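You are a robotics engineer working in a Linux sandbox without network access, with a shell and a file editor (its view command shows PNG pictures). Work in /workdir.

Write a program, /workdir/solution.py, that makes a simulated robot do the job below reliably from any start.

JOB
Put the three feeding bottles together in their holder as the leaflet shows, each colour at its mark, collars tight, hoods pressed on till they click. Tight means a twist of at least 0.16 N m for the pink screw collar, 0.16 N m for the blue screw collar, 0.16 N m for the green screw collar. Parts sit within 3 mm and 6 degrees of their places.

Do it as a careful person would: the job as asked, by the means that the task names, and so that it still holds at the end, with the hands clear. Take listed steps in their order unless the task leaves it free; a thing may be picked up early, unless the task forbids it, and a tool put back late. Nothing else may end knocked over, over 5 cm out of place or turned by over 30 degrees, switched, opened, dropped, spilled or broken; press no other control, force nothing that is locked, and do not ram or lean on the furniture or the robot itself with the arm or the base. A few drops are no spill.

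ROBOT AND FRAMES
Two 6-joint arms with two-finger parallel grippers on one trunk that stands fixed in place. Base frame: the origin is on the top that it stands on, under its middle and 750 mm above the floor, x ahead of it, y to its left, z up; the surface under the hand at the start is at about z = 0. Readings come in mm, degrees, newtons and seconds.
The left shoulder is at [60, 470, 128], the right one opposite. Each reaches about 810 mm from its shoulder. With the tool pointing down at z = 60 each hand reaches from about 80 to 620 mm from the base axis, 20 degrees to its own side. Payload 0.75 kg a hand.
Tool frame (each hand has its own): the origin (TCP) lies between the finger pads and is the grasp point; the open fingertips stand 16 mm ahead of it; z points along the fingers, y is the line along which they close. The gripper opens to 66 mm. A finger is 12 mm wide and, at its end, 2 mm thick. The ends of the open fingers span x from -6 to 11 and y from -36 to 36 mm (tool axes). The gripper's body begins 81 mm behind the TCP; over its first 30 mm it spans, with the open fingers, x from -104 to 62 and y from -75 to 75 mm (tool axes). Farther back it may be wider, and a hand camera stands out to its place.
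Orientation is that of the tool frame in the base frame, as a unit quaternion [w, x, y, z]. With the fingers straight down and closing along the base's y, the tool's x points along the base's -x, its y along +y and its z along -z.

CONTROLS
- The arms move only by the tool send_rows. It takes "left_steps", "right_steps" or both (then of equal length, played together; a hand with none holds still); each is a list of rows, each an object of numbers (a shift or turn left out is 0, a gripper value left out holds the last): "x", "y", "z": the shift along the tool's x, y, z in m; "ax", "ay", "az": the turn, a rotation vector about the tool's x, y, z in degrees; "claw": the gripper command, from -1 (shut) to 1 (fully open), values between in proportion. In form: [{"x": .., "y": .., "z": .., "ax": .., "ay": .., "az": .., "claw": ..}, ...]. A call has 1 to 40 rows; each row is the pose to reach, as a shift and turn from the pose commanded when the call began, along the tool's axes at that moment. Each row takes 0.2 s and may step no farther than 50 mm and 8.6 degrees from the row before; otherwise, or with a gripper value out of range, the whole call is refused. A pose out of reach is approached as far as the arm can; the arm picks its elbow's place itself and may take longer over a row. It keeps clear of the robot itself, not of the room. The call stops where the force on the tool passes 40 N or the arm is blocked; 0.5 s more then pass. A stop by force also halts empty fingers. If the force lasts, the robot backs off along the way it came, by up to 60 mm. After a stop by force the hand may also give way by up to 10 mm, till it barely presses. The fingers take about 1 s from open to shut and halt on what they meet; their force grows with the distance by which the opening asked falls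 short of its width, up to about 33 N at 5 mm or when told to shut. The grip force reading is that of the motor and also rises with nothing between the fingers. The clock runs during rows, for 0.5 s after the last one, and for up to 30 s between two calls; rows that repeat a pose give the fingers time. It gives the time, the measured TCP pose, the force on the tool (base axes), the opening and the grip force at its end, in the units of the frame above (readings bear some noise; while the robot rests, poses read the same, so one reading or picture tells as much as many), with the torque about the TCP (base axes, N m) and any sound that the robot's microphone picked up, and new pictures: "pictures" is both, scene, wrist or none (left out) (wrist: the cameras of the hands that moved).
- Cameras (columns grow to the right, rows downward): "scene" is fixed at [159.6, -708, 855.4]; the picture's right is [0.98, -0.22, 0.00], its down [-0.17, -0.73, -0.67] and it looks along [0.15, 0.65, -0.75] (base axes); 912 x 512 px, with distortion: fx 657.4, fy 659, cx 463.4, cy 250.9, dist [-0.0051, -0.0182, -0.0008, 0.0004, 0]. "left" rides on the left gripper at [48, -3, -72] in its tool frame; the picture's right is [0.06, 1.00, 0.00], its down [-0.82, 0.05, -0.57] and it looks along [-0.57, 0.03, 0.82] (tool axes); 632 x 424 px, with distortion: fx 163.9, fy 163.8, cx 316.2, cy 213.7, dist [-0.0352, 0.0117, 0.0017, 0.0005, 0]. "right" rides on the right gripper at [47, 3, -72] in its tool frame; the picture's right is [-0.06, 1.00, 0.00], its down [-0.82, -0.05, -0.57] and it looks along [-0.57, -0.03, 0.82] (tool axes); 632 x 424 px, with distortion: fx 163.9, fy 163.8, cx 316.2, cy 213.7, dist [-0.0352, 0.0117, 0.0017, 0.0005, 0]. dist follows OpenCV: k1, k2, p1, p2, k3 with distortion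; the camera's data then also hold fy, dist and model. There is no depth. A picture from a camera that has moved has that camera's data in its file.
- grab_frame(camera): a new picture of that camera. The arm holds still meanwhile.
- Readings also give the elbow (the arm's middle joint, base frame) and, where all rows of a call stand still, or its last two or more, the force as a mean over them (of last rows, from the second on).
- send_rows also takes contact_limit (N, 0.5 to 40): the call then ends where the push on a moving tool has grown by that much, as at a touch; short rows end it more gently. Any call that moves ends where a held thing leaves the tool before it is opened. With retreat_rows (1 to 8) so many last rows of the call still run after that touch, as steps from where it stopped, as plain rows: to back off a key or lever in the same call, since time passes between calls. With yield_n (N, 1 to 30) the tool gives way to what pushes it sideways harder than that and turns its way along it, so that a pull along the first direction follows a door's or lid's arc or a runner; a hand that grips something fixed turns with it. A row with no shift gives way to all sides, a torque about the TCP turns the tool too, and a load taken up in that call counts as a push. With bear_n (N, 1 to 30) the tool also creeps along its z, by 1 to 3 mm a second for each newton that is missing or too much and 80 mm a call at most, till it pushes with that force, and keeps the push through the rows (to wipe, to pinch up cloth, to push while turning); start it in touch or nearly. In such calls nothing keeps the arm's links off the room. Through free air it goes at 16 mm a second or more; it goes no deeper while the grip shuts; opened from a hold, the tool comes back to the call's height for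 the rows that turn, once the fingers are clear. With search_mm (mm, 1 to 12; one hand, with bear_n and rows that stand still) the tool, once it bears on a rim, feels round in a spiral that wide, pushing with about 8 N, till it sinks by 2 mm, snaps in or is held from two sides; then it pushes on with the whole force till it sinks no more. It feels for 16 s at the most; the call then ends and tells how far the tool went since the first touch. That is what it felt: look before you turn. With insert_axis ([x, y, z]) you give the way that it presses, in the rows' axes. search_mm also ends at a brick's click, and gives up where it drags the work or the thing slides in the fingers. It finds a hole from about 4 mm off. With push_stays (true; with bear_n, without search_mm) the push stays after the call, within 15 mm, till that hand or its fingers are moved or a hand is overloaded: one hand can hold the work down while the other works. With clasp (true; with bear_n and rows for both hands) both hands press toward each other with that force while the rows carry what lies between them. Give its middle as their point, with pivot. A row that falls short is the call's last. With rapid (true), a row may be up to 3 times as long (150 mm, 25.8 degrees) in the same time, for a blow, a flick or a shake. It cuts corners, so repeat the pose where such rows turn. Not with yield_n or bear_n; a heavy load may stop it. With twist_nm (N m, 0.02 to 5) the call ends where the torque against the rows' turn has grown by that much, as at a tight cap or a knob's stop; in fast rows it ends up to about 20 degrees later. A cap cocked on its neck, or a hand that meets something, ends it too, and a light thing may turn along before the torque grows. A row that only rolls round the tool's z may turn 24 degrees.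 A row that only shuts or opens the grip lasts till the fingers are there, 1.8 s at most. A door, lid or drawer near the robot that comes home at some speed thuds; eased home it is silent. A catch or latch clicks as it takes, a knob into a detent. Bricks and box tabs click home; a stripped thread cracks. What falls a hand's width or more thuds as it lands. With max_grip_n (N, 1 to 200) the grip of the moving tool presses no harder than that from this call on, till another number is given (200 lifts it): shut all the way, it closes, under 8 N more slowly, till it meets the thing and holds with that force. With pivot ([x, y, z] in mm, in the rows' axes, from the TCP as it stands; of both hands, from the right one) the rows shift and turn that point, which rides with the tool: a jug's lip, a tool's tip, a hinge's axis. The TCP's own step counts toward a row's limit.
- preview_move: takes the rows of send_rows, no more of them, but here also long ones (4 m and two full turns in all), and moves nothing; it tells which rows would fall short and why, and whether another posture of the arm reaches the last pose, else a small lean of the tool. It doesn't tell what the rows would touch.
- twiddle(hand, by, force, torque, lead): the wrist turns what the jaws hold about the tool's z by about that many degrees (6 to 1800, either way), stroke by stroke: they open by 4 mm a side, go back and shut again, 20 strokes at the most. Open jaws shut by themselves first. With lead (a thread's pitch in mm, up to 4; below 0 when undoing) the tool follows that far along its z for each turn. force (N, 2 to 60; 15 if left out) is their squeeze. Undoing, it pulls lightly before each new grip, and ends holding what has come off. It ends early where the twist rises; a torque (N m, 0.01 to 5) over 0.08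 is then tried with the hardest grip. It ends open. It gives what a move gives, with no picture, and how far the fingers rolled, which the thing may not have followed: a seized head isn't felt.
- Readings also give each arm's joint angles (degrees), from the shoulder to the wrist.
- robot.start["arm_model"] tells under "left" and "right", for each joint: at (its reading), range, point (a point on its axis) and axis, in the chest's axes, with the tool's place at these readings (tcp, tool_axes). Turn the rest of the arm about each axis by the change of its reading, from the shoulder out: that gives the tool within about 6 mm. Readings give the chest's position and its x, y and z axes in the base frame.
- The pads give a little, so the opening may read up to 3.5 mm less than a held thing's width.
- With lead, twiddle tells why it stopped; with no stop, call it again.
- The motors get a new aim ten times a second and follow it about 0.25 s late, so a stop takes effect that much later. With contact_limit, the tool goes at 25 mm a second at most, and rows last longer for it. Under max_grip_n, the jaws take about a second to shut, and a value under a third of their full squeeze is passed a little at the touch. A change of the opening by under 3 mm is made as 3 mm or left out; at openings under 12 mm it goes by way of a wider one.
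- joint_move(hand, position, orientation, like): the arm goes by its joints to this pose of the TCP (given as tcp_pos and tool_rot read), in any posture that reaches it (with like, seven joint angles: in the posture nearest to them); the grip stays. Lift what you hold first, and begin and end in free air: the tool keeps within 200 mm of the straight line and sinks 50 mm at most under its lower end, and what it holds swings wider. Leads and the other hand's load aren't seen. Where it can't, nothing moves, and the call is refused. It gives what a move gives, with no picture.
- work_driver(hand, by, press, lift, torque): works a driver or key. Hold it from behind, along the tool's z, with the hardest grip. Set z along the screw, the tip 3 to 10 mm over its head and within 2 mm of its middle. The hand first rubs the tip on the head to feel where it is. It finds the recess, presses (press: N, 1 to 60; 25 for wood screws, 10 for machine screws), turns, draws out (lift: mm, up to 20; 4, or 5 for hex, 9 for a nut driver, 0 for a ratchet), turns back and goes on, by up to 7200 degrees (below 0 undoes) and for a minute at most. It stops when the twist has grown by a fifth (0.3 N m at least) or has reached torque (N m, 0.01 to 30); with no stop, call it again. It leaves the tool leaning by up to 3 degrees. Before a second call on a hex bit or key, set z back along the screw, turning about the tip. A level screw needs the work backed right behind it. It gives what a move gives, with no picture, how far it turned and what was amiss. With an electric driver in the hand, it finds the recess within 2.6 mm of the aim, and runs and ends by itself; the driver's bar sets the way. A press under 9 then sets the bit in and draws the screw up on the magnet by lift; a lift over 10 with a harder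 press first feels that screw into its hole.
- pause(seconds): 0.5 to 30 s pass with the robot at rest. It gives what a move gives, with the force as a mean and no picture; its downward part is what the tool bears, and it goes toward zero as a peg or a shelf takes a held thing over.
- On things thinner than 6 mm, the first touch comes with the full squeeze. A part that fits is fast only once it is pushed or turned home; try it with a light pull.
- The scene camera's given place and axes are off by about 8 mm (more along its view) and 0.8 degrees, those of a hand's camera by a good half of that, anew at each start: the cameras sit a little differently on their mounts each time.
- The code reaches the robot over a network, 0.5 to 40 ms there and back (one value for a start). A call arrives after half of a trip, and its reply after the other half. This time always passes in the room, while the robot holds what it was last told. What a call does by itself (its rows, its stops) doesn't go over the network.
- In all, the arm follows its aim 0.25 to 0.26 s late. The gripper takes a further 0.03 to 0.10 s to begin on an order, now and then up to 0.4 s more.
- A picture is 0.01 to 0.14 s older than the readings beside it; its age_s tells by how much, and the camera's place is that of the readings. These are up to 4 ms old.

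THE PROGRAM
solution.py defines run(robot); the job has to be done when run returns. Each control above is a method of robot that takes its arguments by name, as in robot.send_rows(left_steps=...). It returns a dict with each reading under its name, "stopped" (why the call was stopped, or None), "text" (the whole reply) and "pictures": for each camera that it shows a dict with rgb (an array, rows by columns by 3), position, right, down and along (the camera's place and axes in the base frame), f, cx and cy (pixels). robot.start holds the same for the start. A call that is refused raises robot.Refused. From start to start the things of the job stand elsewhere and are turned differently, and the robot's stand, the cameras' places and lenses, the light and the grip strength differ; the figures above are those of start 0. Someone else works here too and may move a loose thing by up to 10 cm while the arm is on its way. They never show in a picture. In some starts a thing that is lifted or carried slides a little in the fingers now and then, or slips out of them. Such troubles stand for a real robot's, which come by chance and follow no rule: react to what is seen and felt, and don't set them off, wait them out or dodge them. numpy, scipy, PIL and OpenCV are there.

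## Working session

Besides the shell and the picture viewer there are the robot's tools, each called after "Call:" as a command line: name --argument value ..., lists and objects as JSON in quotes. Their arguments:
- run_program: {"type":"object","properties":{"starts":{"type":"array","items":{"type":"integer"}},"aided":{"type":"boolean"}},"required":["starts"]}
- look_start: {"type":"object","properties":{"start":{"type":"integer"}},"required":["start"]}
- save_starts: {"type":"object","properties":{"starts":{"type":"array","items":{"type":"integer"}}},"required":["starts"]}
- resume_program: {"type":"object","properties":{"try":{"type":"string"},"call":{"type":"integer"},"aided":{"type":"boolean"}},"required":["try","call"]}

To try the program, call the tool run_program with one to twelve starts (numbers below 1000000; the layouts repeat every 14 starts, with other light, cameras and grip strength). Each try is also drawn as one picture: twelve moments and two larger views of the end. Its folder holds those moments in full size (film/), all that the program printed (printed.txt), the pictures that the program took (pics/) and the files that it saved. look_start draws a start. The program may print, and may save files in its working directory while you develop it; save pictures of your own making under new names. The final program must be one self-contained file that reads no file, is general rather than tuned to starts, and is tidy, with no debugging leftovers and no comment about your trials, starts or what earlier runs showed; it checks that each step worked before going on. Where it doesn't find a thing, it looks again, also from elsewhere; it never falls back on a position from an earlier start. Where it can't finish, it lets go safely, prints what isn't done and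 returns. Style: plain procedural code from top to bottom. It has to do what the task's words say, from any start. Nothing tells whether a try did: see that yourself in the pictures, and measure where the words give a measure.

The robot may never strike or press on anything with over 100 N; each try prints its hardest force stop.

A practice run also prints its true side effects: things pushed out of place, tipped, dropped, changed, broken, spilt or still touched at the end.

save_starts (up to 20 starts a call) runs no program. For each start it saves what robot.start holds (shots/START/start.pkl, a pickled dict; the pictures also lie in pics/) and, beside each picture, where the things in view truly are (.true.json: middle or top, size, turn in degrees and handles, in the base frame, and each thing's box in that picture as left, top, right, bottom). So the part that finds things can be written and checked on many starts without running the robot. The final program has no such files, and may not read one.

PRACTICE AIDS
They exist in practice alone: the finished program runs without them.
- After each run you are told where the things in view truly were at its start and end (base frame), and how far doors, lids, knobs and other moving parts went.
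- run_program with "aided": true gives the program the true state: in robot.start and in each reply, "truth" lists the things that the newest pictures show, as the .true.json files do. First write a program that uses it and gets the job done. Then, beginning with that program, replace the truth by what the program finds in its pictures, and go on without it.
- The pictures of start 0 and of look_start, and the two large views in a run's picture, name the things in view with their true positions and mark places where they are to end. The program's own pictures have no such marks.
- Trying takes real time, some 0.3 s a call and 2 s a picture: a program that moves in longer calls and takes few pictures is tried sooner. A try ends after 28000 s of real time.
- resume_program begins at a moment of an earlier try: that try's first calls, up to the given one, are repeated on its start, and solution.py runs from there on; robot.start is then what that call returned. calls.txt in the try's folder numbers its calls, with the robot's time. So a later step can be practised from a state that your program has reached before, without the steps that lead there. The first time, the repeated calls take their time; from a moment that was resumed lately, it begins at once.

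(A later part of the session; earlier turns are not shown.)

```bash
cd /workdir; cat src/b_vision.py
```

```text
# ---------------------------------------------------------------- what the things look like

COLOURS = ('pink', 'blue', 'green')
# For each tint: its hues (middle, half width, fading) and the saturations from which it begins and fully counts.
TINTS = {'pink': (332, 17, 14, 0.10, 0.19), 'blue': (209, 16, 13, 0.10, 0.19), 'green': (137, 24, 19, 0.10, 0.19),
         'pale pink': (335, 28, 12, 0.035, 0.08), 'pale blue': (215, 28, 20, 0.05, 0.11), 'pale green': (126, 42, 18, 0.035, 0.08),
         'amber': (39, 7, 6, 0.22, 0.35), 'cream': (53, 8, 6, 0.08, 0.16)}

# Outlines (radius, height) of the round parts, from the axis at the foot round the outside to the top.
PROFILES = {
    'bottle': [(0, 0), (21, 0), (25.6, 4.5), (25.6, 87), (24, 91), (19.9, 99), (19.9, 112), (16.3, 112), (16.3, 98), (0, 98)],
    'tube': [(0, 0), (2.5, 0), (4.9, 1.7), (4.9, 45.5), (15.8, 55.1), (15.8, 60.1), (19.5, 60.1), (19.5, 62), (8, 62), (8, 69), (5.6, 74),
             (0, 74)],
    'teat': [(0, 20), (11, 10), (12, 0), (19.4, 0), (19.4, 2), (14.4, 2), (14.4, 12), (12, 16.7), (5.3, 25.8), (5.3, 29), (5.7, 34.5),
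             (5, 37.5), (0, 39)],
    'collar': [(16, 16.5), (21.2, 16.5), (21.2, 0), (25.1, 0), (25.1, 17.8), (24, 18.8), (20.3, 18.8), (20.3, 24.4), (19.7, 25.1),
               (14.8, 25.1), (16, 16.5)],
    'hood': [(0, 38), (20, 20), (21, 0), (23.6, 0), (23.6, 18.7), (22.4, 27.6), (18.8, 36.6), (11.1, 41.8), (0, 42.5)],
}
HEIGHTS = {kind: max(z for _, z in profile) for kind, profile in PROFILES.items()}
RADII = {kind: max(r for r, _ in profile) for kind, profile in PROFILES.items()}

# The holder in its own frame: x runs from the pink pocket to the green one.
POCKETS = {colour: np.array([82.0 * (k - 1), 6.0, 0.0]) for k, colour in enumerate(COLOURS)}
PLATE, POCKET_INNER, POCKET_OUTER, POCKET_TOP = (124.9, 47.0, 9.9), 26.3, 31.8, 32.3
DISC_RADIUS, MARK_HEIGHT, BAR_OFFSET, BAR_HALF = 22.0, 11.0, -42.0, (24.8, 6.8)

# Edges of the finger on the tool's +y side, y counted from its pad: two points and the way out of the finger.
FINGER_EDGES = [((7.35, 1.05, 16), (12.5, 12.9, -10), (1, 0, 0)), ((7.35, 0.05, 16), (-2.75, 0.05, 16), (0, -1, 0)),
                ((-2.75, 0.05, 16), (-19.6, 4.6, -30), (0, -1, 0))]


# ---------------------------------------------------------------- pictures

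def to_pixels(view, points):
    """Pixels of points given in the camera's frame."""
    lens = view['lens']
    k1, k2, p1, p2, k3 = lens['dist']
    depth = np.maximum(points[..., 2], 1e-3)
    x, y = points[..., 0] / depth, points[..., 1] / depth
    r = np.minimum(x * x + y * y, 12.0)
    scale = 1 + r * (k1 + r * (k2 + r * k3))
    return np.stack([lens['f'] * (x * scale + 2 * p1 * x * y + p2 * (r + 2 * x * x)) + lens['cx'],
                     lens['fy'] * (y * scale + p1 * (r + 2 * y * y) + 2 * p2 * x * y) + lens['cy']], -1)


def project(view, points):
    place, rot = view['camera']
    return to_pixels(view, (points - place) @ rot)


def rays_through(view, pixels):
    lens = view['lens']
    matrix = np.array([[lens['f'], 0, lens['cx']], [0, lens['fy'], lens['cy']], [0, 0, 1]])
    flat = cv2.undistortPointsIter(np.asarray(pixels, float).reshape(-1, 1, 2), matrix, np.array(lens['dist'], float),
                                   None, None, (cv2.TERM_CRITERIA_COUNT, 15, 0)).reshape(-1, 2)
    return unit(np.c_[flat, np.ones(len(flat))] @ view['camera'][1].T)


def at_height(view, ray, height):
    """Where a ray from the camera meets the level of that height."""
    eye = view['camera'][0]
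    return eye + ray * (height - eye[2]) / min(ray[2], -1e-3)


def sample(image, pixels):
    grid = np.clip(pixels, -9, 2000).astype(np.float32).reshape(-1, pixels.shape[-2], 2)
    return cv2.remap(image, grid, None, cv2.INTER_LINEAR, borderMode=cv2.BORDER_REPLICATE).reshape(
        pixels.shape[:-1] + image.shape[2:])


def matching(colours, tint):
    """How well colours fit a tint (0 to 1)."""
    hue, saturation, value = cv2.cvtColor(colours.reshape(1, -1, 3), cv2.COLOR_RGB2HSV).T.reshape((3,) + colours.shape[:-1])
    if tint == 'white':
        return ramp(saturation, 0.25, 0.12) * ramp(value, 0.35, 0.6)
    if tint == 'dark':
        return ramp(value, 0.42, 0.25)
    middle, width, fading, faint, full = TINTS[tint]
    return ramp(np.abs(wrap(hue - middle)), width + fading, width) * ramp(saturation, faint, full) * ramp(value, 0.1, 0.2)


def camera_reading(picture):
    u, _, v = np.linalg.svd(np.array([picture['right'], picture['down'], picture['along']], float).T)
    return np.array(picture['position'], float), u @ v


def compose(outer, inner):
    return outer[0] + outer[1] @ inner[0], outer[1] @ inner[1]


def invert(pose):
    return -pose[1].T @ pose[0], pose[1].T


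def moved_by(pose, thing):
    """A thing given in a frame, seen from the frame in which that one has this pose."""
    place, rot = compose(pose, (thing['place'], thing['rot']))
    return dict(thing, place=place, rot=rot)


def aim_view(view):
    """Work out where the tool and the camera were, by the present calibration."""
    hand, q = view['hand'], view['joints']
    view['tool'] = chain(hand, q + arms[hand]['offsets'])[:2]
    view['camera'] = compose(view['tool'], arms[hand]['mount'])


def finger_mask(view, shape):
    """1 where the hand itself, or the picture's border, hides the scene."""
    mask = np.ones(shape, np.uint8)
    mask[2:-2, 2:-2] = 0
    place, rot = arms[view['hand']]['mount']
    near, far = np.array(FINGER_EDGES[0][:2], float), np.array(FINGER_EDGES[2][:2], float)
    for side in (-1, 1):
        corners = np.array([far[1], far[0], FINGER_EDGES[1][0], near[0], near[1]]) + [0, view['opening'] / 2, 0]
        pixels = to_pixels(view, (corners * [1, side, 1] - place) @ rot)
        border = shape[1] * (side + 1) / 2
        below = pixels[0] + unit(pixels[0] - pixels[1]) * shape[0]
        outline = np.vstack([below, pixels, [border, pixels[-1, 1] + 20], [border, below[1]]])
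        cv2.fillPoly(mask, [np.round(outline).astype(np.int32)], 1)
    mask[int(0.8 * shape[0]):] = 1
    return cv2.dilate(mask, np.ones((5, 5), np.uint8))


def make_view(hand, picture, opening):
    """A hand camera's picture, white balanced, with where it was taken from."""
    image = cv2.GaussianBlur(picture['rgb'].astype(np.float32) / 255, (0, 0), 0.6)
    thin = image[:image.shape[0] // 2:2, ::2].reshape(-1, 3)
    pale = thin[(thin.min(1) > 0.55) & (thin.max(1) < 0.95) & (np.ptp(thin, axis=1) < 0.16 * thin.max(1))]
    if len(pale) > 300:
        bright = pale[pale.sum(1) >= np.median(pale.sum(1))]
        arms[hand]['whites'].append(np.median(bright / bright.mean(1, keepdims=True), axis=0))
    if arms[hand]['whites']:
        image /= np.median(arms[hand]['whites'], axis=0).astype(np.float32)
    tool = compose(camera_reading(picture), invert(arms[hand]['read_mount']))
    q = solve_joints(hand, *tool)
    view = {'hand': hand, 'joints': read_joints(hand, reading) if q is None else q, 'opening': opening, 'image': image,
            'lens': {key: picture[key] for key in ('f', 'fy', 'cx', 'cy', 'dist')}}
    view['mask'] = finger_mask(view, image.shape[:2])
    aim_view(view)
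    return view


def look(hand):
    return make_view(hand, robot.grab_frame(camera=hand)['pictures'][hand], reading[hand + '_grip_width'])


# ---------------------------------------------------------------- outlines

def tint_of(thing):
    return {'tube': 'cream', 'teat': 'amber', 'bottle': 'pale %s' % thing['colour']}.get(thing['kind'], thing['colour'])


def middle_of(thing):
    return thing['place'] + thing['rot'][:, 2] * HEIGHTS.get(thing['kind'], 0) / 2


def crosses(profile, starts, ways, near, far):
    """Which rays (in a round part's frame) meet its surface between the parameters near and far."""
    (r0, z0), (r1, z1) = np.array(profile[:-1], float).T, np.array(profile[1:], float).T
    z1 = np.where(z1 == z0, z0 + 0.01, z1)
    slope = (r1 - r0) / (z1 - z0)
    x, y, z = (starts[:, k:k + 1] for k in range(3))
    dx, dy, dz = (ways[:, k:k + 1] for k in range(3))
    radius, growth = r0 + slope * (z - z0), slope * dz
    a = dx * dx + dy * dy - growth * growth + 1e-12
    b, c = x * dx + y * dy - radius * growth, x * x + y * y - radius * radius
    square = b * b - a * c
    hit = np.zeros(square.shape, bool)
    for sign in (-1, 1):
        s = (-b + sign * np.sqrt(np.abs(square))) / a
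        hit |= (square > 0) & (s > near) & (s < far) & ((z + s * dz - z0) * (z + s * dz - z1) <= 0)
    return hit.any(1)


def round_outline(thing, eye):
    """Points on the edges that a round part shows to the eye (all in the part's frame)."""
    profile = np.array(PROFILES[thing['kind']], float)
    runs = np.diff(profile, axis=0)
    faces = unit(np.c_[runs[:, 1], -runs[:, 0]])
    distance, bearing = max(np.hypot(eye[0], eye[1]), 1e-3), np.arctan2(eye[1], eye[0])
    spots = []
    for k, (radius, height) in enumerate(profile[:-1]):
        if radius > 0:
            around = np.linspace(0, 2 * np.pi, int(np.clip(3 * radius, 20, 64)), endpoint=False)
            toward = np.c_[distance * np.cos(around) - radius, np.full(len(around), eye[2] - height)]
            if faces[k - 1, 0] * faces[k, 1] - faces[k - 1, 1] * faces[k, 0] > 0:
                front = [toward @ faces[k - 1] > 0, toward @ faces[k] > 0]
                sharp = faces[k - 1] @ faces[k] < 0.5
                for a in np.flatnonzero((front[0] != front[1]) | (front[0] & sharp)):
                    spots.append((radius, height, around[a], *unit(faces[k - 1] + faces[k]), 0, 0, front[0][a] == front[1][a]))
        if faces[k, 0] > 0.05:
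            cosine = (radius - faces[k, 1] * (eye[2] - height) / faces[k, 0]) / distance
            count = int(np.ceil(length(runs[k]) / 3))
            for share in (np.arange(count) + 0.5) / count if abs(cosine) < 1 else []:
                for side in (-1, 1):
                    spots.append((*(profile[k] + share * runs[k]), side * np.arccos(cosine), *faces[k], *runs[k], 0))
    radius, height, around, out_r, out_z, run_r, run_z, crease = np.array(spots, float).T
    outward = np.c_[np.cos(around + bearing), np.sin(around + bearing), 0 * around]
    points = outward * radius[:, None] + height[:, None] * UP
    along = np.where((run_z == 0)[:, None], np.cross(UP, outward), outward * run_r[:, None] + run_z[:, None] * UP)
    bulge, sight = outward * out_r[:, None] + out_z[:, None] * UP, unit(eye - points)
    normals = unit(np.cross(along, sight))
    normals *= np.where((normals * bulge).sum(1) < 0, -1, 1)[:, None]
    beside = points + np.where(crease[:, None] > 0, bulge, normals) * 0.4
    keep = ~crosses(profile, beside, sight, 0.0, 1e4)
    inner = (crease > 0) | crosses(profile, beside, sight, -1e4, 0.0)
    return points[keep], normals[keep], np.full(keep.sum(), tint_of(thing)), inner[keep]


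def holder_outline(eye):
    """Points on the edges that the holder shows to the eye (all in the holder's frame)."""
    around = np.linspace(0, 2 * np.pi, 32, endpoint=False)
    ring = np.c_[np.cos(around), np.sin(around), 0 * around]
    pieces = []

    def box(middle, half, counts, tint):
        for axis in (0, 1):
            for side in (-1, 1):
                points = np.tile(middle, (counts[axis], 1))
                points[:, axis] += side * half[axis]
                points[:, 1 - axis] += np.linspace(-1, 1, counts[axis]) * (half[1 - axis] - 5)
                pieces.append((points, np.tile(side * np.eye(3)[axis], (counts[axis], 1)), tint, False))

    box(PLATE[2] * UP, PLATE, (12, 36), 'white')
    for colour, pocket in POCKETS.items():
        box(pocket + [0, BAR_OFFSET, MARK_HEIGHT], BAR_HALF, (3, 9), colour)
        pieces.append((pocket + ring * DISC_RADIUS + MARK_HEIGHT * UP, ring, colour, False))
        pieces.append((pocket + ring * POCKET_INNER + POCKET_TOP * UP, -ring, 'white', True))
        pieces.append((pocket + ring * POCKET_OUTER + POCKET_TOP * UP, ring, 'white', True))
    points, normals = np.vstack([p[0] for p in pieces]), np.vstack([p[1] for p in pieces])
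    tints, inner = (np.concatenate([np.full(len(p[0]), p[k]) for p in pieces]) for k in (2, 3))
    sight = unit(eye - points)
    keep = (tints != 'white') | inner | ((sight * normals).sum(1) < 0)
    for pocket in POCKETS.values():
        wall = [(POCKET_OUTER + 2, 12), (POCKET_OUTER + 2, POCKET_TOP), (POCKET_INNER - 1.5, POCKET_TOP), (POCKET_INNER - 1.5, 12)]
        keep &= inner | ~crosses(wall, points - pocket, sight, 0.0, 1e4)
    sideways = unit(np.cross(np.cross(UP, normals), sight))
    return points[keep], sideways[keep], tints[keep], inner[keep]


def finger_outline(opening, eye):
    """Points on the fingers' edges, in the tool's frame."""
    points, normals = [], []
    for side in (-1, 1):
        for start, end, out in np.array(FINGER_EDGES, float):
            spots = (start + np.linspace(0.2, 0.85, 10)[:, None] * (end - start) + [0, opening / 2, 0]) * [1, side, 1]
            across = unit(np.cross((end - start) * [1, side, 1], eye - spots))
            points.append(spots)
            normals.append(across * np.sign(across @ (out * [1, side, 1]))[:, None])
    points = np.vstack(points)
    return points, np.vstack(normals), np.full(len(points), 'dark'), np.zeros(len(points), bool)


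def hidden(points, eye, others):
    """Which points lie behind one of the other parts."""
    behind = np.zeros(len(points), bool)
    sight = unit(eye - points)
    for other in others:
        if other['kind'] in PROFILES:
            offset = middle_of(other) - points
            close = np.linalg.norm(np.cross(offset, sight), axis=1) < np.hypot(HEIGHTS[other['kind']] / 2, 28)
            if close.any():
                fat = [(r + 1.2 * (r > 0), z) for r, z in PROFILES[other['kind']]]
                behind[close] |= crosses(fat, (points[close] - other['place']) @ other['rot'], sight[close] @ other['rot'], 2.5, 1e4)
    return behind


# ---------------------------------------------------------------- fitting outlines to pictures

def find_edges(view, thing, reach, others=()):
    """For each visible outline point, the three likeliest picture edges within reach (px) across it."""
    eye = view['camera'][0]
    squash = thing.get('squash', 1.0)
    local = (eye - thing['place']) @ thing['rot'] / squash
    if thing['kind'] == 'holder':
        points, normals, tints, inner = holder_outline(local)
    elif thing['kind'] == 'fingers':
        points, normals, tints, inner = finger_outline(view['opening'], local)
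    else:
        points, normals, tints, inner = round_outline(thing, local)
    points, normals = thing['place'] + points * squash @ thing['rot'].T, normals / squash @ thing['rot'].T
    pixels = project(view, points)
    keep = ((points - eye) @ view['camera'][1][:, 2] > 12) & ~hidden(points, eye, others) & (points[:, 2] > thing.get('sunk', -99))
    keep &= sample(view['mask'], pixels) == 0
    seen = keep[~inner].mean() if (~inner).any() else 0.0
    if reach > 4 or length(local) > 330:
        keep &= ~inner
    if keep.sum() < 8:
        return None
    points, normals, tints, inner, pixels = (array[keep] for array in (points, normals, tints, inner, pixels))
    slopes = np.stack([project(view, points + 0.01 * step) - pixels for step in np.eye(3)], -1) * 100
    tangent = np.einsum('nij,nj->ni', slopes, np.cross(normals, eye - points))
    across = unit(np.c_[tangent[:, 1], -tangent[:, 0]])
    across *= np.sign(np.einsum('ni,nij,nj->n', across, slopes, normals))[:, None]

    steps = np.arange(-reach - 3, reach + 3.01, 0.5)
    spots = pixels[:, None] + steps[None, :, None] * across[:, None]
    colours = sample(view['image'], spots)
    contrast = np.linalg.norm(np.roll(colours, 2, 1) - np.roll(colours, -2, 1), axis=2)
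    match = np.zeros(contrast.shape)
    for tint in set(tints):
        match[tints == tint] = matching(colours[tints == tint], tint)
    strength = contrast / (contrast + 0.08 * (0.3 + colours.max(2)))
    scores = ramp(strength, 0.25, 0.75) * np.roll(match, 4, 1) * np.where(inner[:, None], 0.3, 1 - 0.7 * np.roll(match, -4, 1))
    scores *= (contrast >= np.roll(contrast, 1, 1)) & (contrast > np.roll(contrast, -1, 1)) & (np.abs(steps) <= reach)
    scores *= sample(view['mask'], spots) == 0
    best, row = np.clip(np.argsort(-scores, axis=1)[:, :3], 1, len(steps) - 2), np.arange(len(pixels))[:, None]
    before, peak, after = (contrast[row, best + k] for k in (-1, 0, 1))
    offsets = steps[best] + np.clip(0.25 * (before - after) / np.minimum(before - 2 * peak + after, -1e-6), -0.25, 0.25)
    pull = np.einsum('ni,nij->nj', across, slopes)
    return {'pixels': pixels, 'offsets': offsets, 'scores': scores[row, best], 'inner': inner, 'seen': seen,
            'jacobian': np.c_[pull, np.radians(np.cross(points - middle_of(thing), pull))]}


def weigh_edges(edges, step, spread):
    """Information and gradient that the edges give on a step (mm, degrees) of the thing, and its support."""
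    jacobian = edges['jacobian']
    misses = edges['offsets'] - (jacobian @ step)[:, None]
    weights = edges['scores'] * np.exp(-0.5 * (misses / spread) ** 2)
    weights /= weights.sum(1, keepdims=True) + 0.12
    weight = weights.sum(1)
    miss = (weights * misses).sum(1) / np.maximum(weight, 1e-9)
    outer = ~edges['inner']
    support = weight[outer].mean() if outer.any() else 0.0
    weight = np.where(outer, weight, 0.5 * weight) * min(1.0, 30 / len(weight)) / (0.5 * spread) ** 2
    # Blur makes a whole outline look a little wider or narrower: leave that out.
    jacobian = np.c_[jacobian, outer]
    information, gradient = jacobian.T @ (jacobian * weight[:, None]), jacobian.T @ (weight * miss)
    share = information[:6, 6] / (information[6, 6] + 1 / 0.25 ** 2)
    return information[:6, :6] - np.outer(share, information[6, :6]), gradient[:6] - share * gradient[6], support


def shifted(thing, step):
    rotation, middle = turn(step[3:]), middle_of(thing)
    return dict(thing, place=middle + step[:3] + rotation @ (thing['place'] - middle), rot=rotation @ thing['rot'])


def difference(thing, other):
    """The step that takes one pose of a thing to another."""
    if thing['kind'] in PROFILES:
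        return np.r_[middle_of(other) - middle_of(thing), turn_vector(swing(thing['rot'][:, 2], other['rot'][:, 2]))]
    return np.r_[other['place'] - thing['place'], turn_vector(other['rot'] @ thing['rot'].T)]


def doubt(across, up, tilt, spin=1.0, frame=np.eye(3)):
    """Prior information on a pose, from its standard deviations (mm, degrees) along a frame's axes."""
    both = np.kron(np.eye(2), frame)
    return both @ np.diag(1.0 / np.hstack([np.ones(2) * across, up, np.ones(2) * tilt, spin]) ** 2) @ both.T


def fit(thing, views, prior, reach=8, others=(), expected=None):
    """Move a thing until its outline lies on the views' edges. The result tells its support (0 to 1)."""
    expected = expected or thing
    stages = [(r, (r / 2, r / 3, r / 4)) for r in (16, 8) if r <= reach] + [(4, (2, 1.4, 1)), (2.5, (0.9, 0.8, 0.8))]
    for radius, spreads in stages:
        found = [edges for edges in (find_edges(view, thing, radius, others) for view in views) if edges]
        if not found:
            return dict(thing, support=0.0, seen=0.0, information=np.zeros((6, 6)))
        step, home = np.zeros(6), difference(thing, expected)
        for spread in spreads:
            terms = [weigh_edges(edges, step, spread) for edges in found]
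            information = sum(term[0] for term in terms)
            step += np.linalg.solve(information + prior, sum(term[1] for term in terms) + prior @ (home - step))
        thing = shifted(thing, step)
    seen = np.array([edges['seen'] for edges in found]) + 1e-6
    return dict(thing, support=float(np.average([term[2] for term in terms], weights=seen)), seen=float(seen.max()),
                information=information)
```

```bash
cd /workdir; cat src/c_find.py src/d_survey.py
```

```text
# ---------------------------------------------------------------- finding things

MAT = 8.0
RESTING_TILTS = {'bottle': (0, 90, 180), 'tube': (0, 75, 180), 'teat': (0, 20, 110), 'collar': (0, 90, 180), 'hood': (0, 90, 180)}
SORTS = [(kind, colour) for kind in ('bottle', 'collar', 'hood') for colour in COLOURS] + [('tube', None), ('teat', None)]


def tilt_of(thing):
    return angle_between(thing['rot'][:, 2], UP)


def on_table(spot):
    """Whether a spot lies in the part of the table that the hands can work on."""
    return 70 < spot[0] < 530 and abs(spot[1]) < 680


def lowest_of(part):
    radii, heights = np.array(PROFILES[part['kind']], float).T
    rise = part['rot'][2, 2]
    return part['place'][2] + (heights * rise - radii * np.sqrt(max(1 - rise * rise, 0))).min()


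def blobs(view, tint):
    """Patches of one colour: the ray through each one's middle, its box and its pixels."""
    found, matches = [], (matching(view['image'], tint) > 0.6) & (view['mask'] == 0)
    value = cv2.max(cv2.max(view['image'][..., 0], view['image'][..., 1]), view['image'][..., 2])
    for brightness in (0.15, 0.62):
        patches = cv2.morphologyEx((matches & (value > brightness)).astype(np.uint8), cv2.MORPH_OPEN, np.ones((2, 2)))
        count, labels, boxes, middles = cv2.connectedComponentsWithStats(patches)
        for k in range(1, count):
            if boxes[k, 4] > 40 and not any(length(middles[k] - blob['middle']) < 2 for blob in found):
                found.append({'middle': middles[k], 'ray': rays_through(view, middles[k])[0], 'box': boxes[k, :4], 'labels': labels, 'label': k})
    return found


def explained(view, blob, tint, known):
    """Whether a patch belongs to one of the known things."""
    spots, shade = [], tint.split()[-1]
    for thing in known:
        if thing['kind'] == 'holder' and shade in POCKETS:
            spots += [thing['place'] + thing['rot'] @ (POCKETS[shade] + [0, side, MARK_HEIGHT]) for side in (0, BAR_OFFSET)]
        elif thing['kind'] in RESTING_TILTS and tint_of(thing).endswith(shade):
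            spots += [thing['place'] + thing['rot'][:, 2] * HEIGHTS[thing['kind']] * share for share in (0.2, 0.5, 0.8)]
    return any(length(np.cross(spot - view['camera'][0], blob['ray'])) < 22 for spot in spots)


def pixel_grid(view, low, high):
    """A grid over a box of the picture, without the pixels that the hand hides."""
    grid = np.stack(np.meshgrid(*np.linspace(low, high, 26).T), -1).reshape(-1, 2)
    return grid[sample(view['mask'], grid) == 0]


def covers(part, view, rays):
    return crosses(PROFILES[part['kind']], ((view['camera'][0] - part['place']) @ part['rot'])[None], rays @ part['rot'], 0.0, 1e4)


def filling(part, views, others=()):
    """How well the part's colour fills its silhouette, and no more than that (0 to 1)."""
    shared, either = 0.0, 1.0
    for view in views:
        eye = view['camera'][0]
        outline = project(view, part['place'] + round_outline(part, (eye - part['place']) @ part['rot'])[0] @ part['rot'].T)
        grid = pixel_grid(view, outline.min(0), outline.max(0))
        if len(grid):
            rays = rays_through(view, grid)
            free = ~hidden(eye + rays * length(middle_of(part) - eye), eye, others)
            colours = sample(view['image'], grid)
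            match = matching(colours, tint_of(part)) * ramp(colours.max(1), 0.3, 0.45)
            covered = covers(part, view, rays)
            shared, either = shared + (match * covered)[free].sum(), either + np.maximum(match, covered)[free].sum()
    return shared / either


def guess_poses(view, blob, sorts, upright=False):
    """The resting parts whose silhouettes cover a patch best."""
    eye, corner, size = view['camera'][0], blob['box'][:2], blob['box'][2:]
    grid = pixel_grid(view, corner - 0.3 * size.max(), corner + size + 0.3 * size.max())
    ground = at_height(view, blob['ray'], 30)
    if not on_table(ground) or length(ground - eye) > 480:
        return []
    rays, inside = rays_through(view, grid), blob['labels'][tuple(np.round(grid).astype(int).T[::-1])] == blob['label']
    if inside.sum() < 20 or not 18 < np.ptp(rays[inside], axis=0).max() * length(ground - eye) < 190:
        return []
    guesses = []
    for kind, colour in sorts:
        for tilt in RESTING_TILTS[kind][:1 if upright else None]:
            trials = []
            for heading in range(0, 360, 24 if tilt % 180 else 360):
                part = {'kind': kind, 'colour': colour, 'place': np.zeros(3), 'rot': turn([0, 0, heading]) @ turn([0, tilt, 0])}
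                level = middle_of(part)[2] - lowest_of(part) + MAT - 2
                part['place'] = at_height(view, blob['ray'], level) - middle_of(part)
                for _ in range(3):
                    covered = covers(part, view, rays)
                    overlap = (covered & inside).sum() / (covered | inside).sum()
                    if overlap < 0.25:
                        break
                    part['place'] = part['place'] + at_height(view, rays[inside].mean(0), level) - at_height(view, rays[covered].mean(0), level)
                trials.append(dict(part, overlap=overlap))
            guesses += sorted(trials, key=lambda part: -part['overlap'])[:2]
    best = max(part['overlap'] for part in guesses)
    return [part for part in guesses if part['overlap'] > max(0.5, best - 0.1 - 0.15 * (tilt_of(part) < 1))]


def best_views(thing, views, count=6):
    """The nearest views that show a thing's middle."""
    def shows(view):
        pixel = project(view, middle_of(thing)[None])
        return (middle_of(thing) - view['camera'][0]) @ view['camera'][1][:, 2] > 0 and sample(view['mask'], pixel)[0] == 0
    return sorted(filter(shows, views), key=lambda view: length(view['camera'][0] - middle_of(thing)))[:count]


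def find_parts(views, sorts, known, upright=False):
    """All loose parts of these sorts that the views show, besides the known things; the surest first."""
    found = []
    for view in views:
        for tint in sorted({tint_of({'kind': kind, 'colour': colour}) for kind, colour in sorts}):
            alike = [(kind, colour) for kind, colour in sorts if tint_of({'kind': kind, 'colour': colour}) == tint]
            for blob in blobs(view, tint):
                if explained(view, blob, tint, known + [part for part in found if part['score'] > 0.72]):
                    continue
                for guess in guess_poses(view, blob, alike, upright):
                    prior = doubt(12, 8, 2) if upright else doubt(12, 4, 10)
                    part = fit(guess, [view], prior, 8, known)
                    showing = best_views(part, views)
                    if part['support'] > 0.4 and len(showing) > 1:
                        part = fit(part, showing, prior, 8, known, guess)
                    if part['support'] > 0.4 and part['seen'] > 0.5:
                        found.append(dict(part, score=(part['support'] + filling(part, showing, known)) / 2))
    distinct = []
    for part in sorted(found, key=lambda part: -part['score'] - 0.05 * (tilt_of(part) < 8)):
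        if all(length((middle_of(part) - middle_of(other))[:2]) > 24 for other in distinct):
            distinct.append(part)
    return distinct


def find_holder(view, known=()):
    """The holder, from pairs of its colour marks; None if the view doesn't show it."""
    marks = [(POCKETS[colour], at_height(view, blob['ray'], MARK_HEIGHT)) for colour in COLOURS for blob in blobs(view, colour)]
    best = None
    for pocket, spot in marks:
        for next_pocket, next_spot in marks:
            gap, run = next_pocket[0] - pocket[0], next_spot - spot
            for side in (0, BAR_OFFSET) if gap > 0 and abs(length(run) / gap - 1) < 0.18 else ():
                rot = turn([0, 0, np.degrees(np.arctan2(run[1], run[0]))])
                place = (spot + next_spot) / 2 - rot @ ((pocket + next_pocket) / 2 + [0, side, MARK_HEIGHT])
                holder = fit({'kind': 'holder', 'colour': None, 'place': place, 'rot': rot}, [view], doubt(15, 12, 4, 8), 8, known)
                if holder['seen'] > 0.4 and holder['support'] > (best['support'] if best else 0.45):
                    best = holder
    return best


# ---------------------------------------------------------------- calibration

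def sight(view, landmarks, reach):
    """Measure each landmark that the view shows, and keep its pose as the camera saw it."""
    view['sightings'] = {}
    for k, thing in enumerate(landmarks):
        if best_views(thing, [view]) and length(view['camera'][0] - thing['place']) < 460:
            found = fit(thing, [view], doubt(12, 8, 2, 4), reach, [other for other in landmarks if other is not thing])
            if found['support'] > 0.5 and found['seen'] > 0.4:
                floor = np.diag([0.3, 0.3, 0.3, 0.08, 0.08, 0.08]) ** 2
                information = found['information'] @ np.linalg.inv(np.eye(6) + floor @ found['information'])
                view['sightings'][k] = compose(invert(view['camera']), (found['place'], found['rot'])), information


def sight_fingers(hand, views):
    """Measure the fingers, as the hand's camera sees them against the views' brightest backgrounds."""
    own, mount = [view for view in views if view['hand'] == hand], arms[hand]['mount']
    grey = np.sort([view['image'][..., 1] for view in own], axis=0)[len(own) * 3 // 4]
    still = dict(own[0], image=cv2.merge([grey] * 3), mask=0 * own[0]['mask'], camera=mount)
    found = fit({'kind': 'fingers', 'colour': None, 'place': np.zeros(3), 'rot': np.eye(3)}, [still], doubt(4, 4, 0.5, 1), 8)
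    if found['support'] > 0.6:
        arms[hand]['fingers'] = compose(invert(mount), (found['place'], found['rot'])), found['information']


def calibrate(views, landmarks):
    """Adjust the joints' zeros, the cameras' mounts and the landmarks until all sightings agree."""
    spreads = np.tile([1.0] * 3 + [2.5] * 3 + [3.0] * 3 + [0.4] * 3, 2)
    size = 24 + 6 * len(landmarks)
    for tolerance in (3000, 300, 30, 10, 6, 6):
        errors = np.concatenate([np.r_[arms[hand]['offsets'], arms[hand]['mount_error']] for hand in HANDS])
        matrix, gradient = np.diag(np.r_[spreads ** -2.0, np.full(size - 24, 1e-4)]), np.zeros(size)
        gradient[:24] = -errors / spreads ** 2
        terms = []
        for k, thing in enumerate(landmarks):
            jacobian, level = np.zeros((6, size)), 0.0 if thing['kind'] == 'holder' else MAT
            jacobian[:, 24 + 6 * k:30 + 6 * k] = np.eye(6)
            miss = np.r_[0, 0, thing['place'][2] - level, turn_vector(swing(UP, thing['rot'][:, 2]))]
            terms.append((jacobian, miss, doubt(1e4, 0.2, 0.05, 1e4) if thing['kind'] == 'holder' else doubt(1e4, 0.7, 0.3, 1)))
        for first, arm in zip((6, 18), (arms[hand] for hand in HANDS)):
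            if arm['fingers']:
                jacobian, (place, rot) = np.zeros((6, size)), compose(arm['mount'], arm['fingers'][0])
                jacobian[:, first:first + 6] = np.eye(6)
                jacobian[:3, first + 3:first + 6] = np.radians(np.cross(np.eye(3), place - arm['mount'][0])).T
                terms.append((jacobian, np.r_[place, turn_vector(rot)], arm['fingers'][1]))
        for view in views:
            first = 12 * HANDS.index(view['hand'])
            points, axes = chain(view['hand'], view['joints'] + arms[view['hand']]['offsets'])[2:]
            tool_axes = view['tool'][1].T
            for k, (relative, information) in view['sightings'].items():
                place, rot = compose(view['camera'], relative)
                seen = dict(landmarks[k], place=place, rot=rot)
                jacobian = np.zeros((6, size))
                jacobian[:, first:first + 12] = np.r_[
                    np.c_[np.radians(np.cross(axes, middle_of(seen) - points)), axes], np.c_[tool_axes, np.zeros((3, 3))],
                    np.c_[np.radians(np.cross(tool_axes, middle_of(seen) - view['camera'][0])), tool_axes]].T
                jacobian[:, 24 + 6 * k:30 + 6 * k] = -np.eye(6)
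                terms.append((jacobian, difference(landmarks[k], seen), information))
        for jacobian, miss, information in terms:
            weighted = jacobian.T @ information / (1 + miss @ information @ miss / tolerance)
            matrix += weighted @ jacobian
            gradient -= weighted @ miss
        step = np.linalg.solve(matrix, gradient)
        for hand, error in zip(HANDS, (errors + step[:24]).reshape(2, 12)):
            place, rot = arms[hand]['read_mount']
            arms[hand].update(offsets=error[:6], mount_error=error[6:], mount=(place + error[6:9], turn(error[9:]) @ rot))
        landmarks[:] = [shifted(thing, change) for thing, change in zip(landmarks, step[24:].reshape(-1, 6))]
        for view in views:
            aim_view(view)


def add_landmarks(view, views, landmarks):
    """Take a survey view into the calibration."""
    views.append(view)
    sight(view, landmarks, 16)
    calibrate(views, landmarks)
    if not any(thing['kind'] == 'holder' for thing in landmarks):
        landmarks += filter(None, [find_holder(view)])
    landmarks += [part for part in find_parts([view], SORTS, landmarks, upright=True) if part['score'] > 0.65
                  and all(tint_of(part) != tint_of(other) or length(part['place'] - other['place']) > 40 for other in landmarks)]
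    sight(view, landmarks, 8)
    calibrate(views, landmarks)


def refine_calibration(views, landmarks):
    for _ in range(2):
        for hand in {view['hand'] for view in views}:
            sight_fingers(hand, views)
        for view in views:
            sight(view, landmarks, 8)
        calibrate(views, landmarks)


# ---------------------------------------------------------------- the survey

# Where a hand looks, on its own side: the spot's y, then heading, lean and height of each look.
STATIONS = [(130, [(0, 0, 225), (-70, 0, 215), (-140, 0, 235), (-50, 22, 205), (20, -15, 205), (80, 0, 225), (130, 18, 215)]),
            (310, [(90, 0, 230), (-20, 0, 230)]),
            (470, [(-70, 0, 235), (10, 0, 235), (100, 0, 235), (160, 0, 235)])]
POST_TOP, POST_HOLE = 46.0, 4.3
CELL, MAP_CORNER = 4.0, np.array([0.0, -720.0])
SURE = 0.6


def side_of(hand):
    return np.sign(arms[hand]['shoulder'][1])


def looking_at(hand, spot, heading, lean, height):
    """The tool pose at that height from which the camera has a spot in full view."""
    rot = turn([0, 0, heading]) @ turn([0, -lean, 0]) @ DOWN
    way, eye = rot @ [-0.3, 0, 1], rot @ arms[hand]['mount'][0]
    return spot - way * (spot[2] - height - eye[2]) / way[2] - eye, rot


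def parking(hand):
    return np.array([270.0, 270 * side_of(hand), 240]), downward(-30 * side_of(hand))


def survey_station(hand, x, station, views, landmarks):
    y, looks = station
    for heading, lean, height in looks:
        pose = looking_at(hand, np.array([x, y * side_of(hand), 10.0]), heading * side_of(hand), lean, height)
        if joints_for(hand, *pose) is not None:
            swing_to(hand, *pose, opening=FULL_OPENING)
            add_landmarks(look(hand), views, landmarks)


def note_holes(view):
    """Note the dark holes ringed with white that a view shows: the posts for the vent tubes."""
    value = view['image'][..., 1]
    dark = (value < 0.5 * cv2.dilate(value, np.ones((13, 13), np.uint8))) & (view['mask'] == 0)
    boxes, middles = cv2.connectedComponentsWithStats(dark.astype(np.uint8))[2:]
    ring = np.array([turn([0, 0, angle])[0] for angle in range(0, 360, 24)])
    for box, middle in zip(boxes[1:], middles[1:]):
        spot = at_height(view, rays_through(view, middle)[0], POST_TOP)
        if 6 <= box[4] < 400 and on_table(spot) and length(spot - view['camera'][0]) < 330:
            size = box[2:4] / np.ptp(project(view, spot + ring * POST_HOLE), axis=0)
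            if np.abs(size - 1).max() < 0.4 and matching(sample(view['image'], project(view, spot + ring * 8)), 'white').min() > 0.5:
                same = [hole for hole in scene['holes'] if length(hole[0] - spot) < 6]
                same[0].append(spot) if same else scene['holes'].append([spot])


def map_mats(views):
    """Map the white mats on which the parts lie, and note the area that the job's things take up."""
    grid = np.stack(np.meshgrid(*(np.arange(n) * CELL + low for n, low in zip((150, 360), MAP_CORNER)), [MAT], indexing='ij'), -1)[:, :, 0]
    white, seen = np.zeros(grid.shape[:2]), np.ones(grid.shape[:2])
    for view in views:
        offsets, pixels = grid - view['camera'][0], project(view, grid)
        shown = (sample(view['mask'], pixels) == 0) & (offsets @ view['camera'][1][:, 2] > 50) & (np.linalg.norm(offsets, axis=2) < 430)
        colours = sample(view['image'], pixels)
        white, seen = white + shown * matching(colours, 'white') * ramp(colours.min(2), 0.45, 0.6), seen + shown
    spots = np.array([middle_of(part)[:2] for part in scene['loose']])
    low, high = scene['area'] = spots.min(0) - 60, spots.max(0) + 60
    off_holder = np.any(np.abs((grid - scene['holder']['place']) @ scene['holder']['rot'])[..., :2] > np.array(PLATE[:2]) + 10, axis=2)
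    patches = (white > 0.45 * seen) & off_holder & np.all((grid[..., :2] > low) & (grid[..., :2] < high), axis=2)
    patches = cv2.morphologyEx(patches.astype(np.uint8), cv2.MORPH_OPEN, np.ones((3, 3)))
    scene['mats'] = np.zeros(patches.shape, np.uint8)
    for outline in cv2.findContours(patches, cv2.RETR_EXTERNAL, cv2.CHAIN_APPROX_SIMPLE)[0]:
        if cv2.contourArea(outline) * CELL ** 2 > 100 ** 2:
            cv2.fillConvexPoly(scene['mats'], cv2.convexHull(outline), 1)
    inside, outside = (cv2.distanceTransform(mask, cv2.DIST_L2, 5) for mask in (scene['mats'], 1 - scene['mats']))
    scene['mats'] = np.clip(inside - outside, -99, 99) * CELL


def into_mat(points):
    """How far points lie inside a mat's edge; below 0 outside."""
    cells = np.clip(np.round((points[..., :2] - MAP_CORNER) / CELL).astype(int), 0, np.array(scene['mats'].shape) - 1)
    return scene['mats'][cells[..., 0], cells[..., 1]]


def fitted_parts():
    return [part for stack in scene['stacks'].values() for part in stack]


def all_things():
    return [scene['holder']] + fitted_parts() + scene['loose']


def without(things, thing):
    return [other for other in things if other is not thing]


def sort_of(part):
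    return part['kind'], part['colour']


def lacking(sort):
    """How many parts of a sort are unaccounted for."""
    present = fitted_parts() + scene['loose'] + [arm['held'] for arm in arms.values() if arm['held']]
    return (1 if sort[1] else len(COLOURS)) - sum(sort_of(part) == sort for part in present)


def take_stock(views, least=SURE):
    """Add those of the lacking parts that the views show. Away from the job's area they have to be plainer."""
    known = [thing for thing in all_things() if thing]
    for part in find_parts(views, [sort for sort in SORTS if lacking(sort)], known):
        astray = scene['area'] and length(part['place'][:2] - np.clip(part['place'][:2], *scene['area'])) > 0
        apart = all(length(middle_of(part) - middle_of(other)) > 20 for other in known)
        if part['score'] > max(least, (SURE + 0.1) * bool(astray)) and apart and lacking(sort_of(part)):
            scene['loose'].append(dict(part, moves=0))


def survey():
    """Look over the table with both hands, calibrate the arms on what they see, and take stock."""
    views, landmarks = [], []
    scene.update(holder=None, loose=[])
    for x in (280, 370, 190):
        for hand, other, stations in (('left', 'right', STATIONS), ('right', 'left', STATIONS[:1])):
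            swing_to(other, *parking(other))
            for station in stations:
                survey_station(hand, x, station, views, landmarks)
        refine_calibration(views, landmarks)
        scene['holder'] = next((thing for thing in landmarks if thing['kind'] == 'holder'), None)
        if scene['holder']:
            break
    else:
        scene['patience'] -= PATIENCE // 2
        raise Trouble('the holder is not to be seen')
    take_stock(views)
    landmarks = [scene['holder']] + [part for part in scene['loose'] if tilt_of(part) < 5 and abs(part['place'][2] - MAT) < 3]
    refine_calibration(views, landmarks)
    scene['holder'] = landmarks[0]
    for part in scene['loose']:
        part.update(fit(part, best_views(part, views), doubt(3, 3, 4), 4, without(all_things(), part)))
    for view in views:
        note_holes(view)
    map_mats(views)
```

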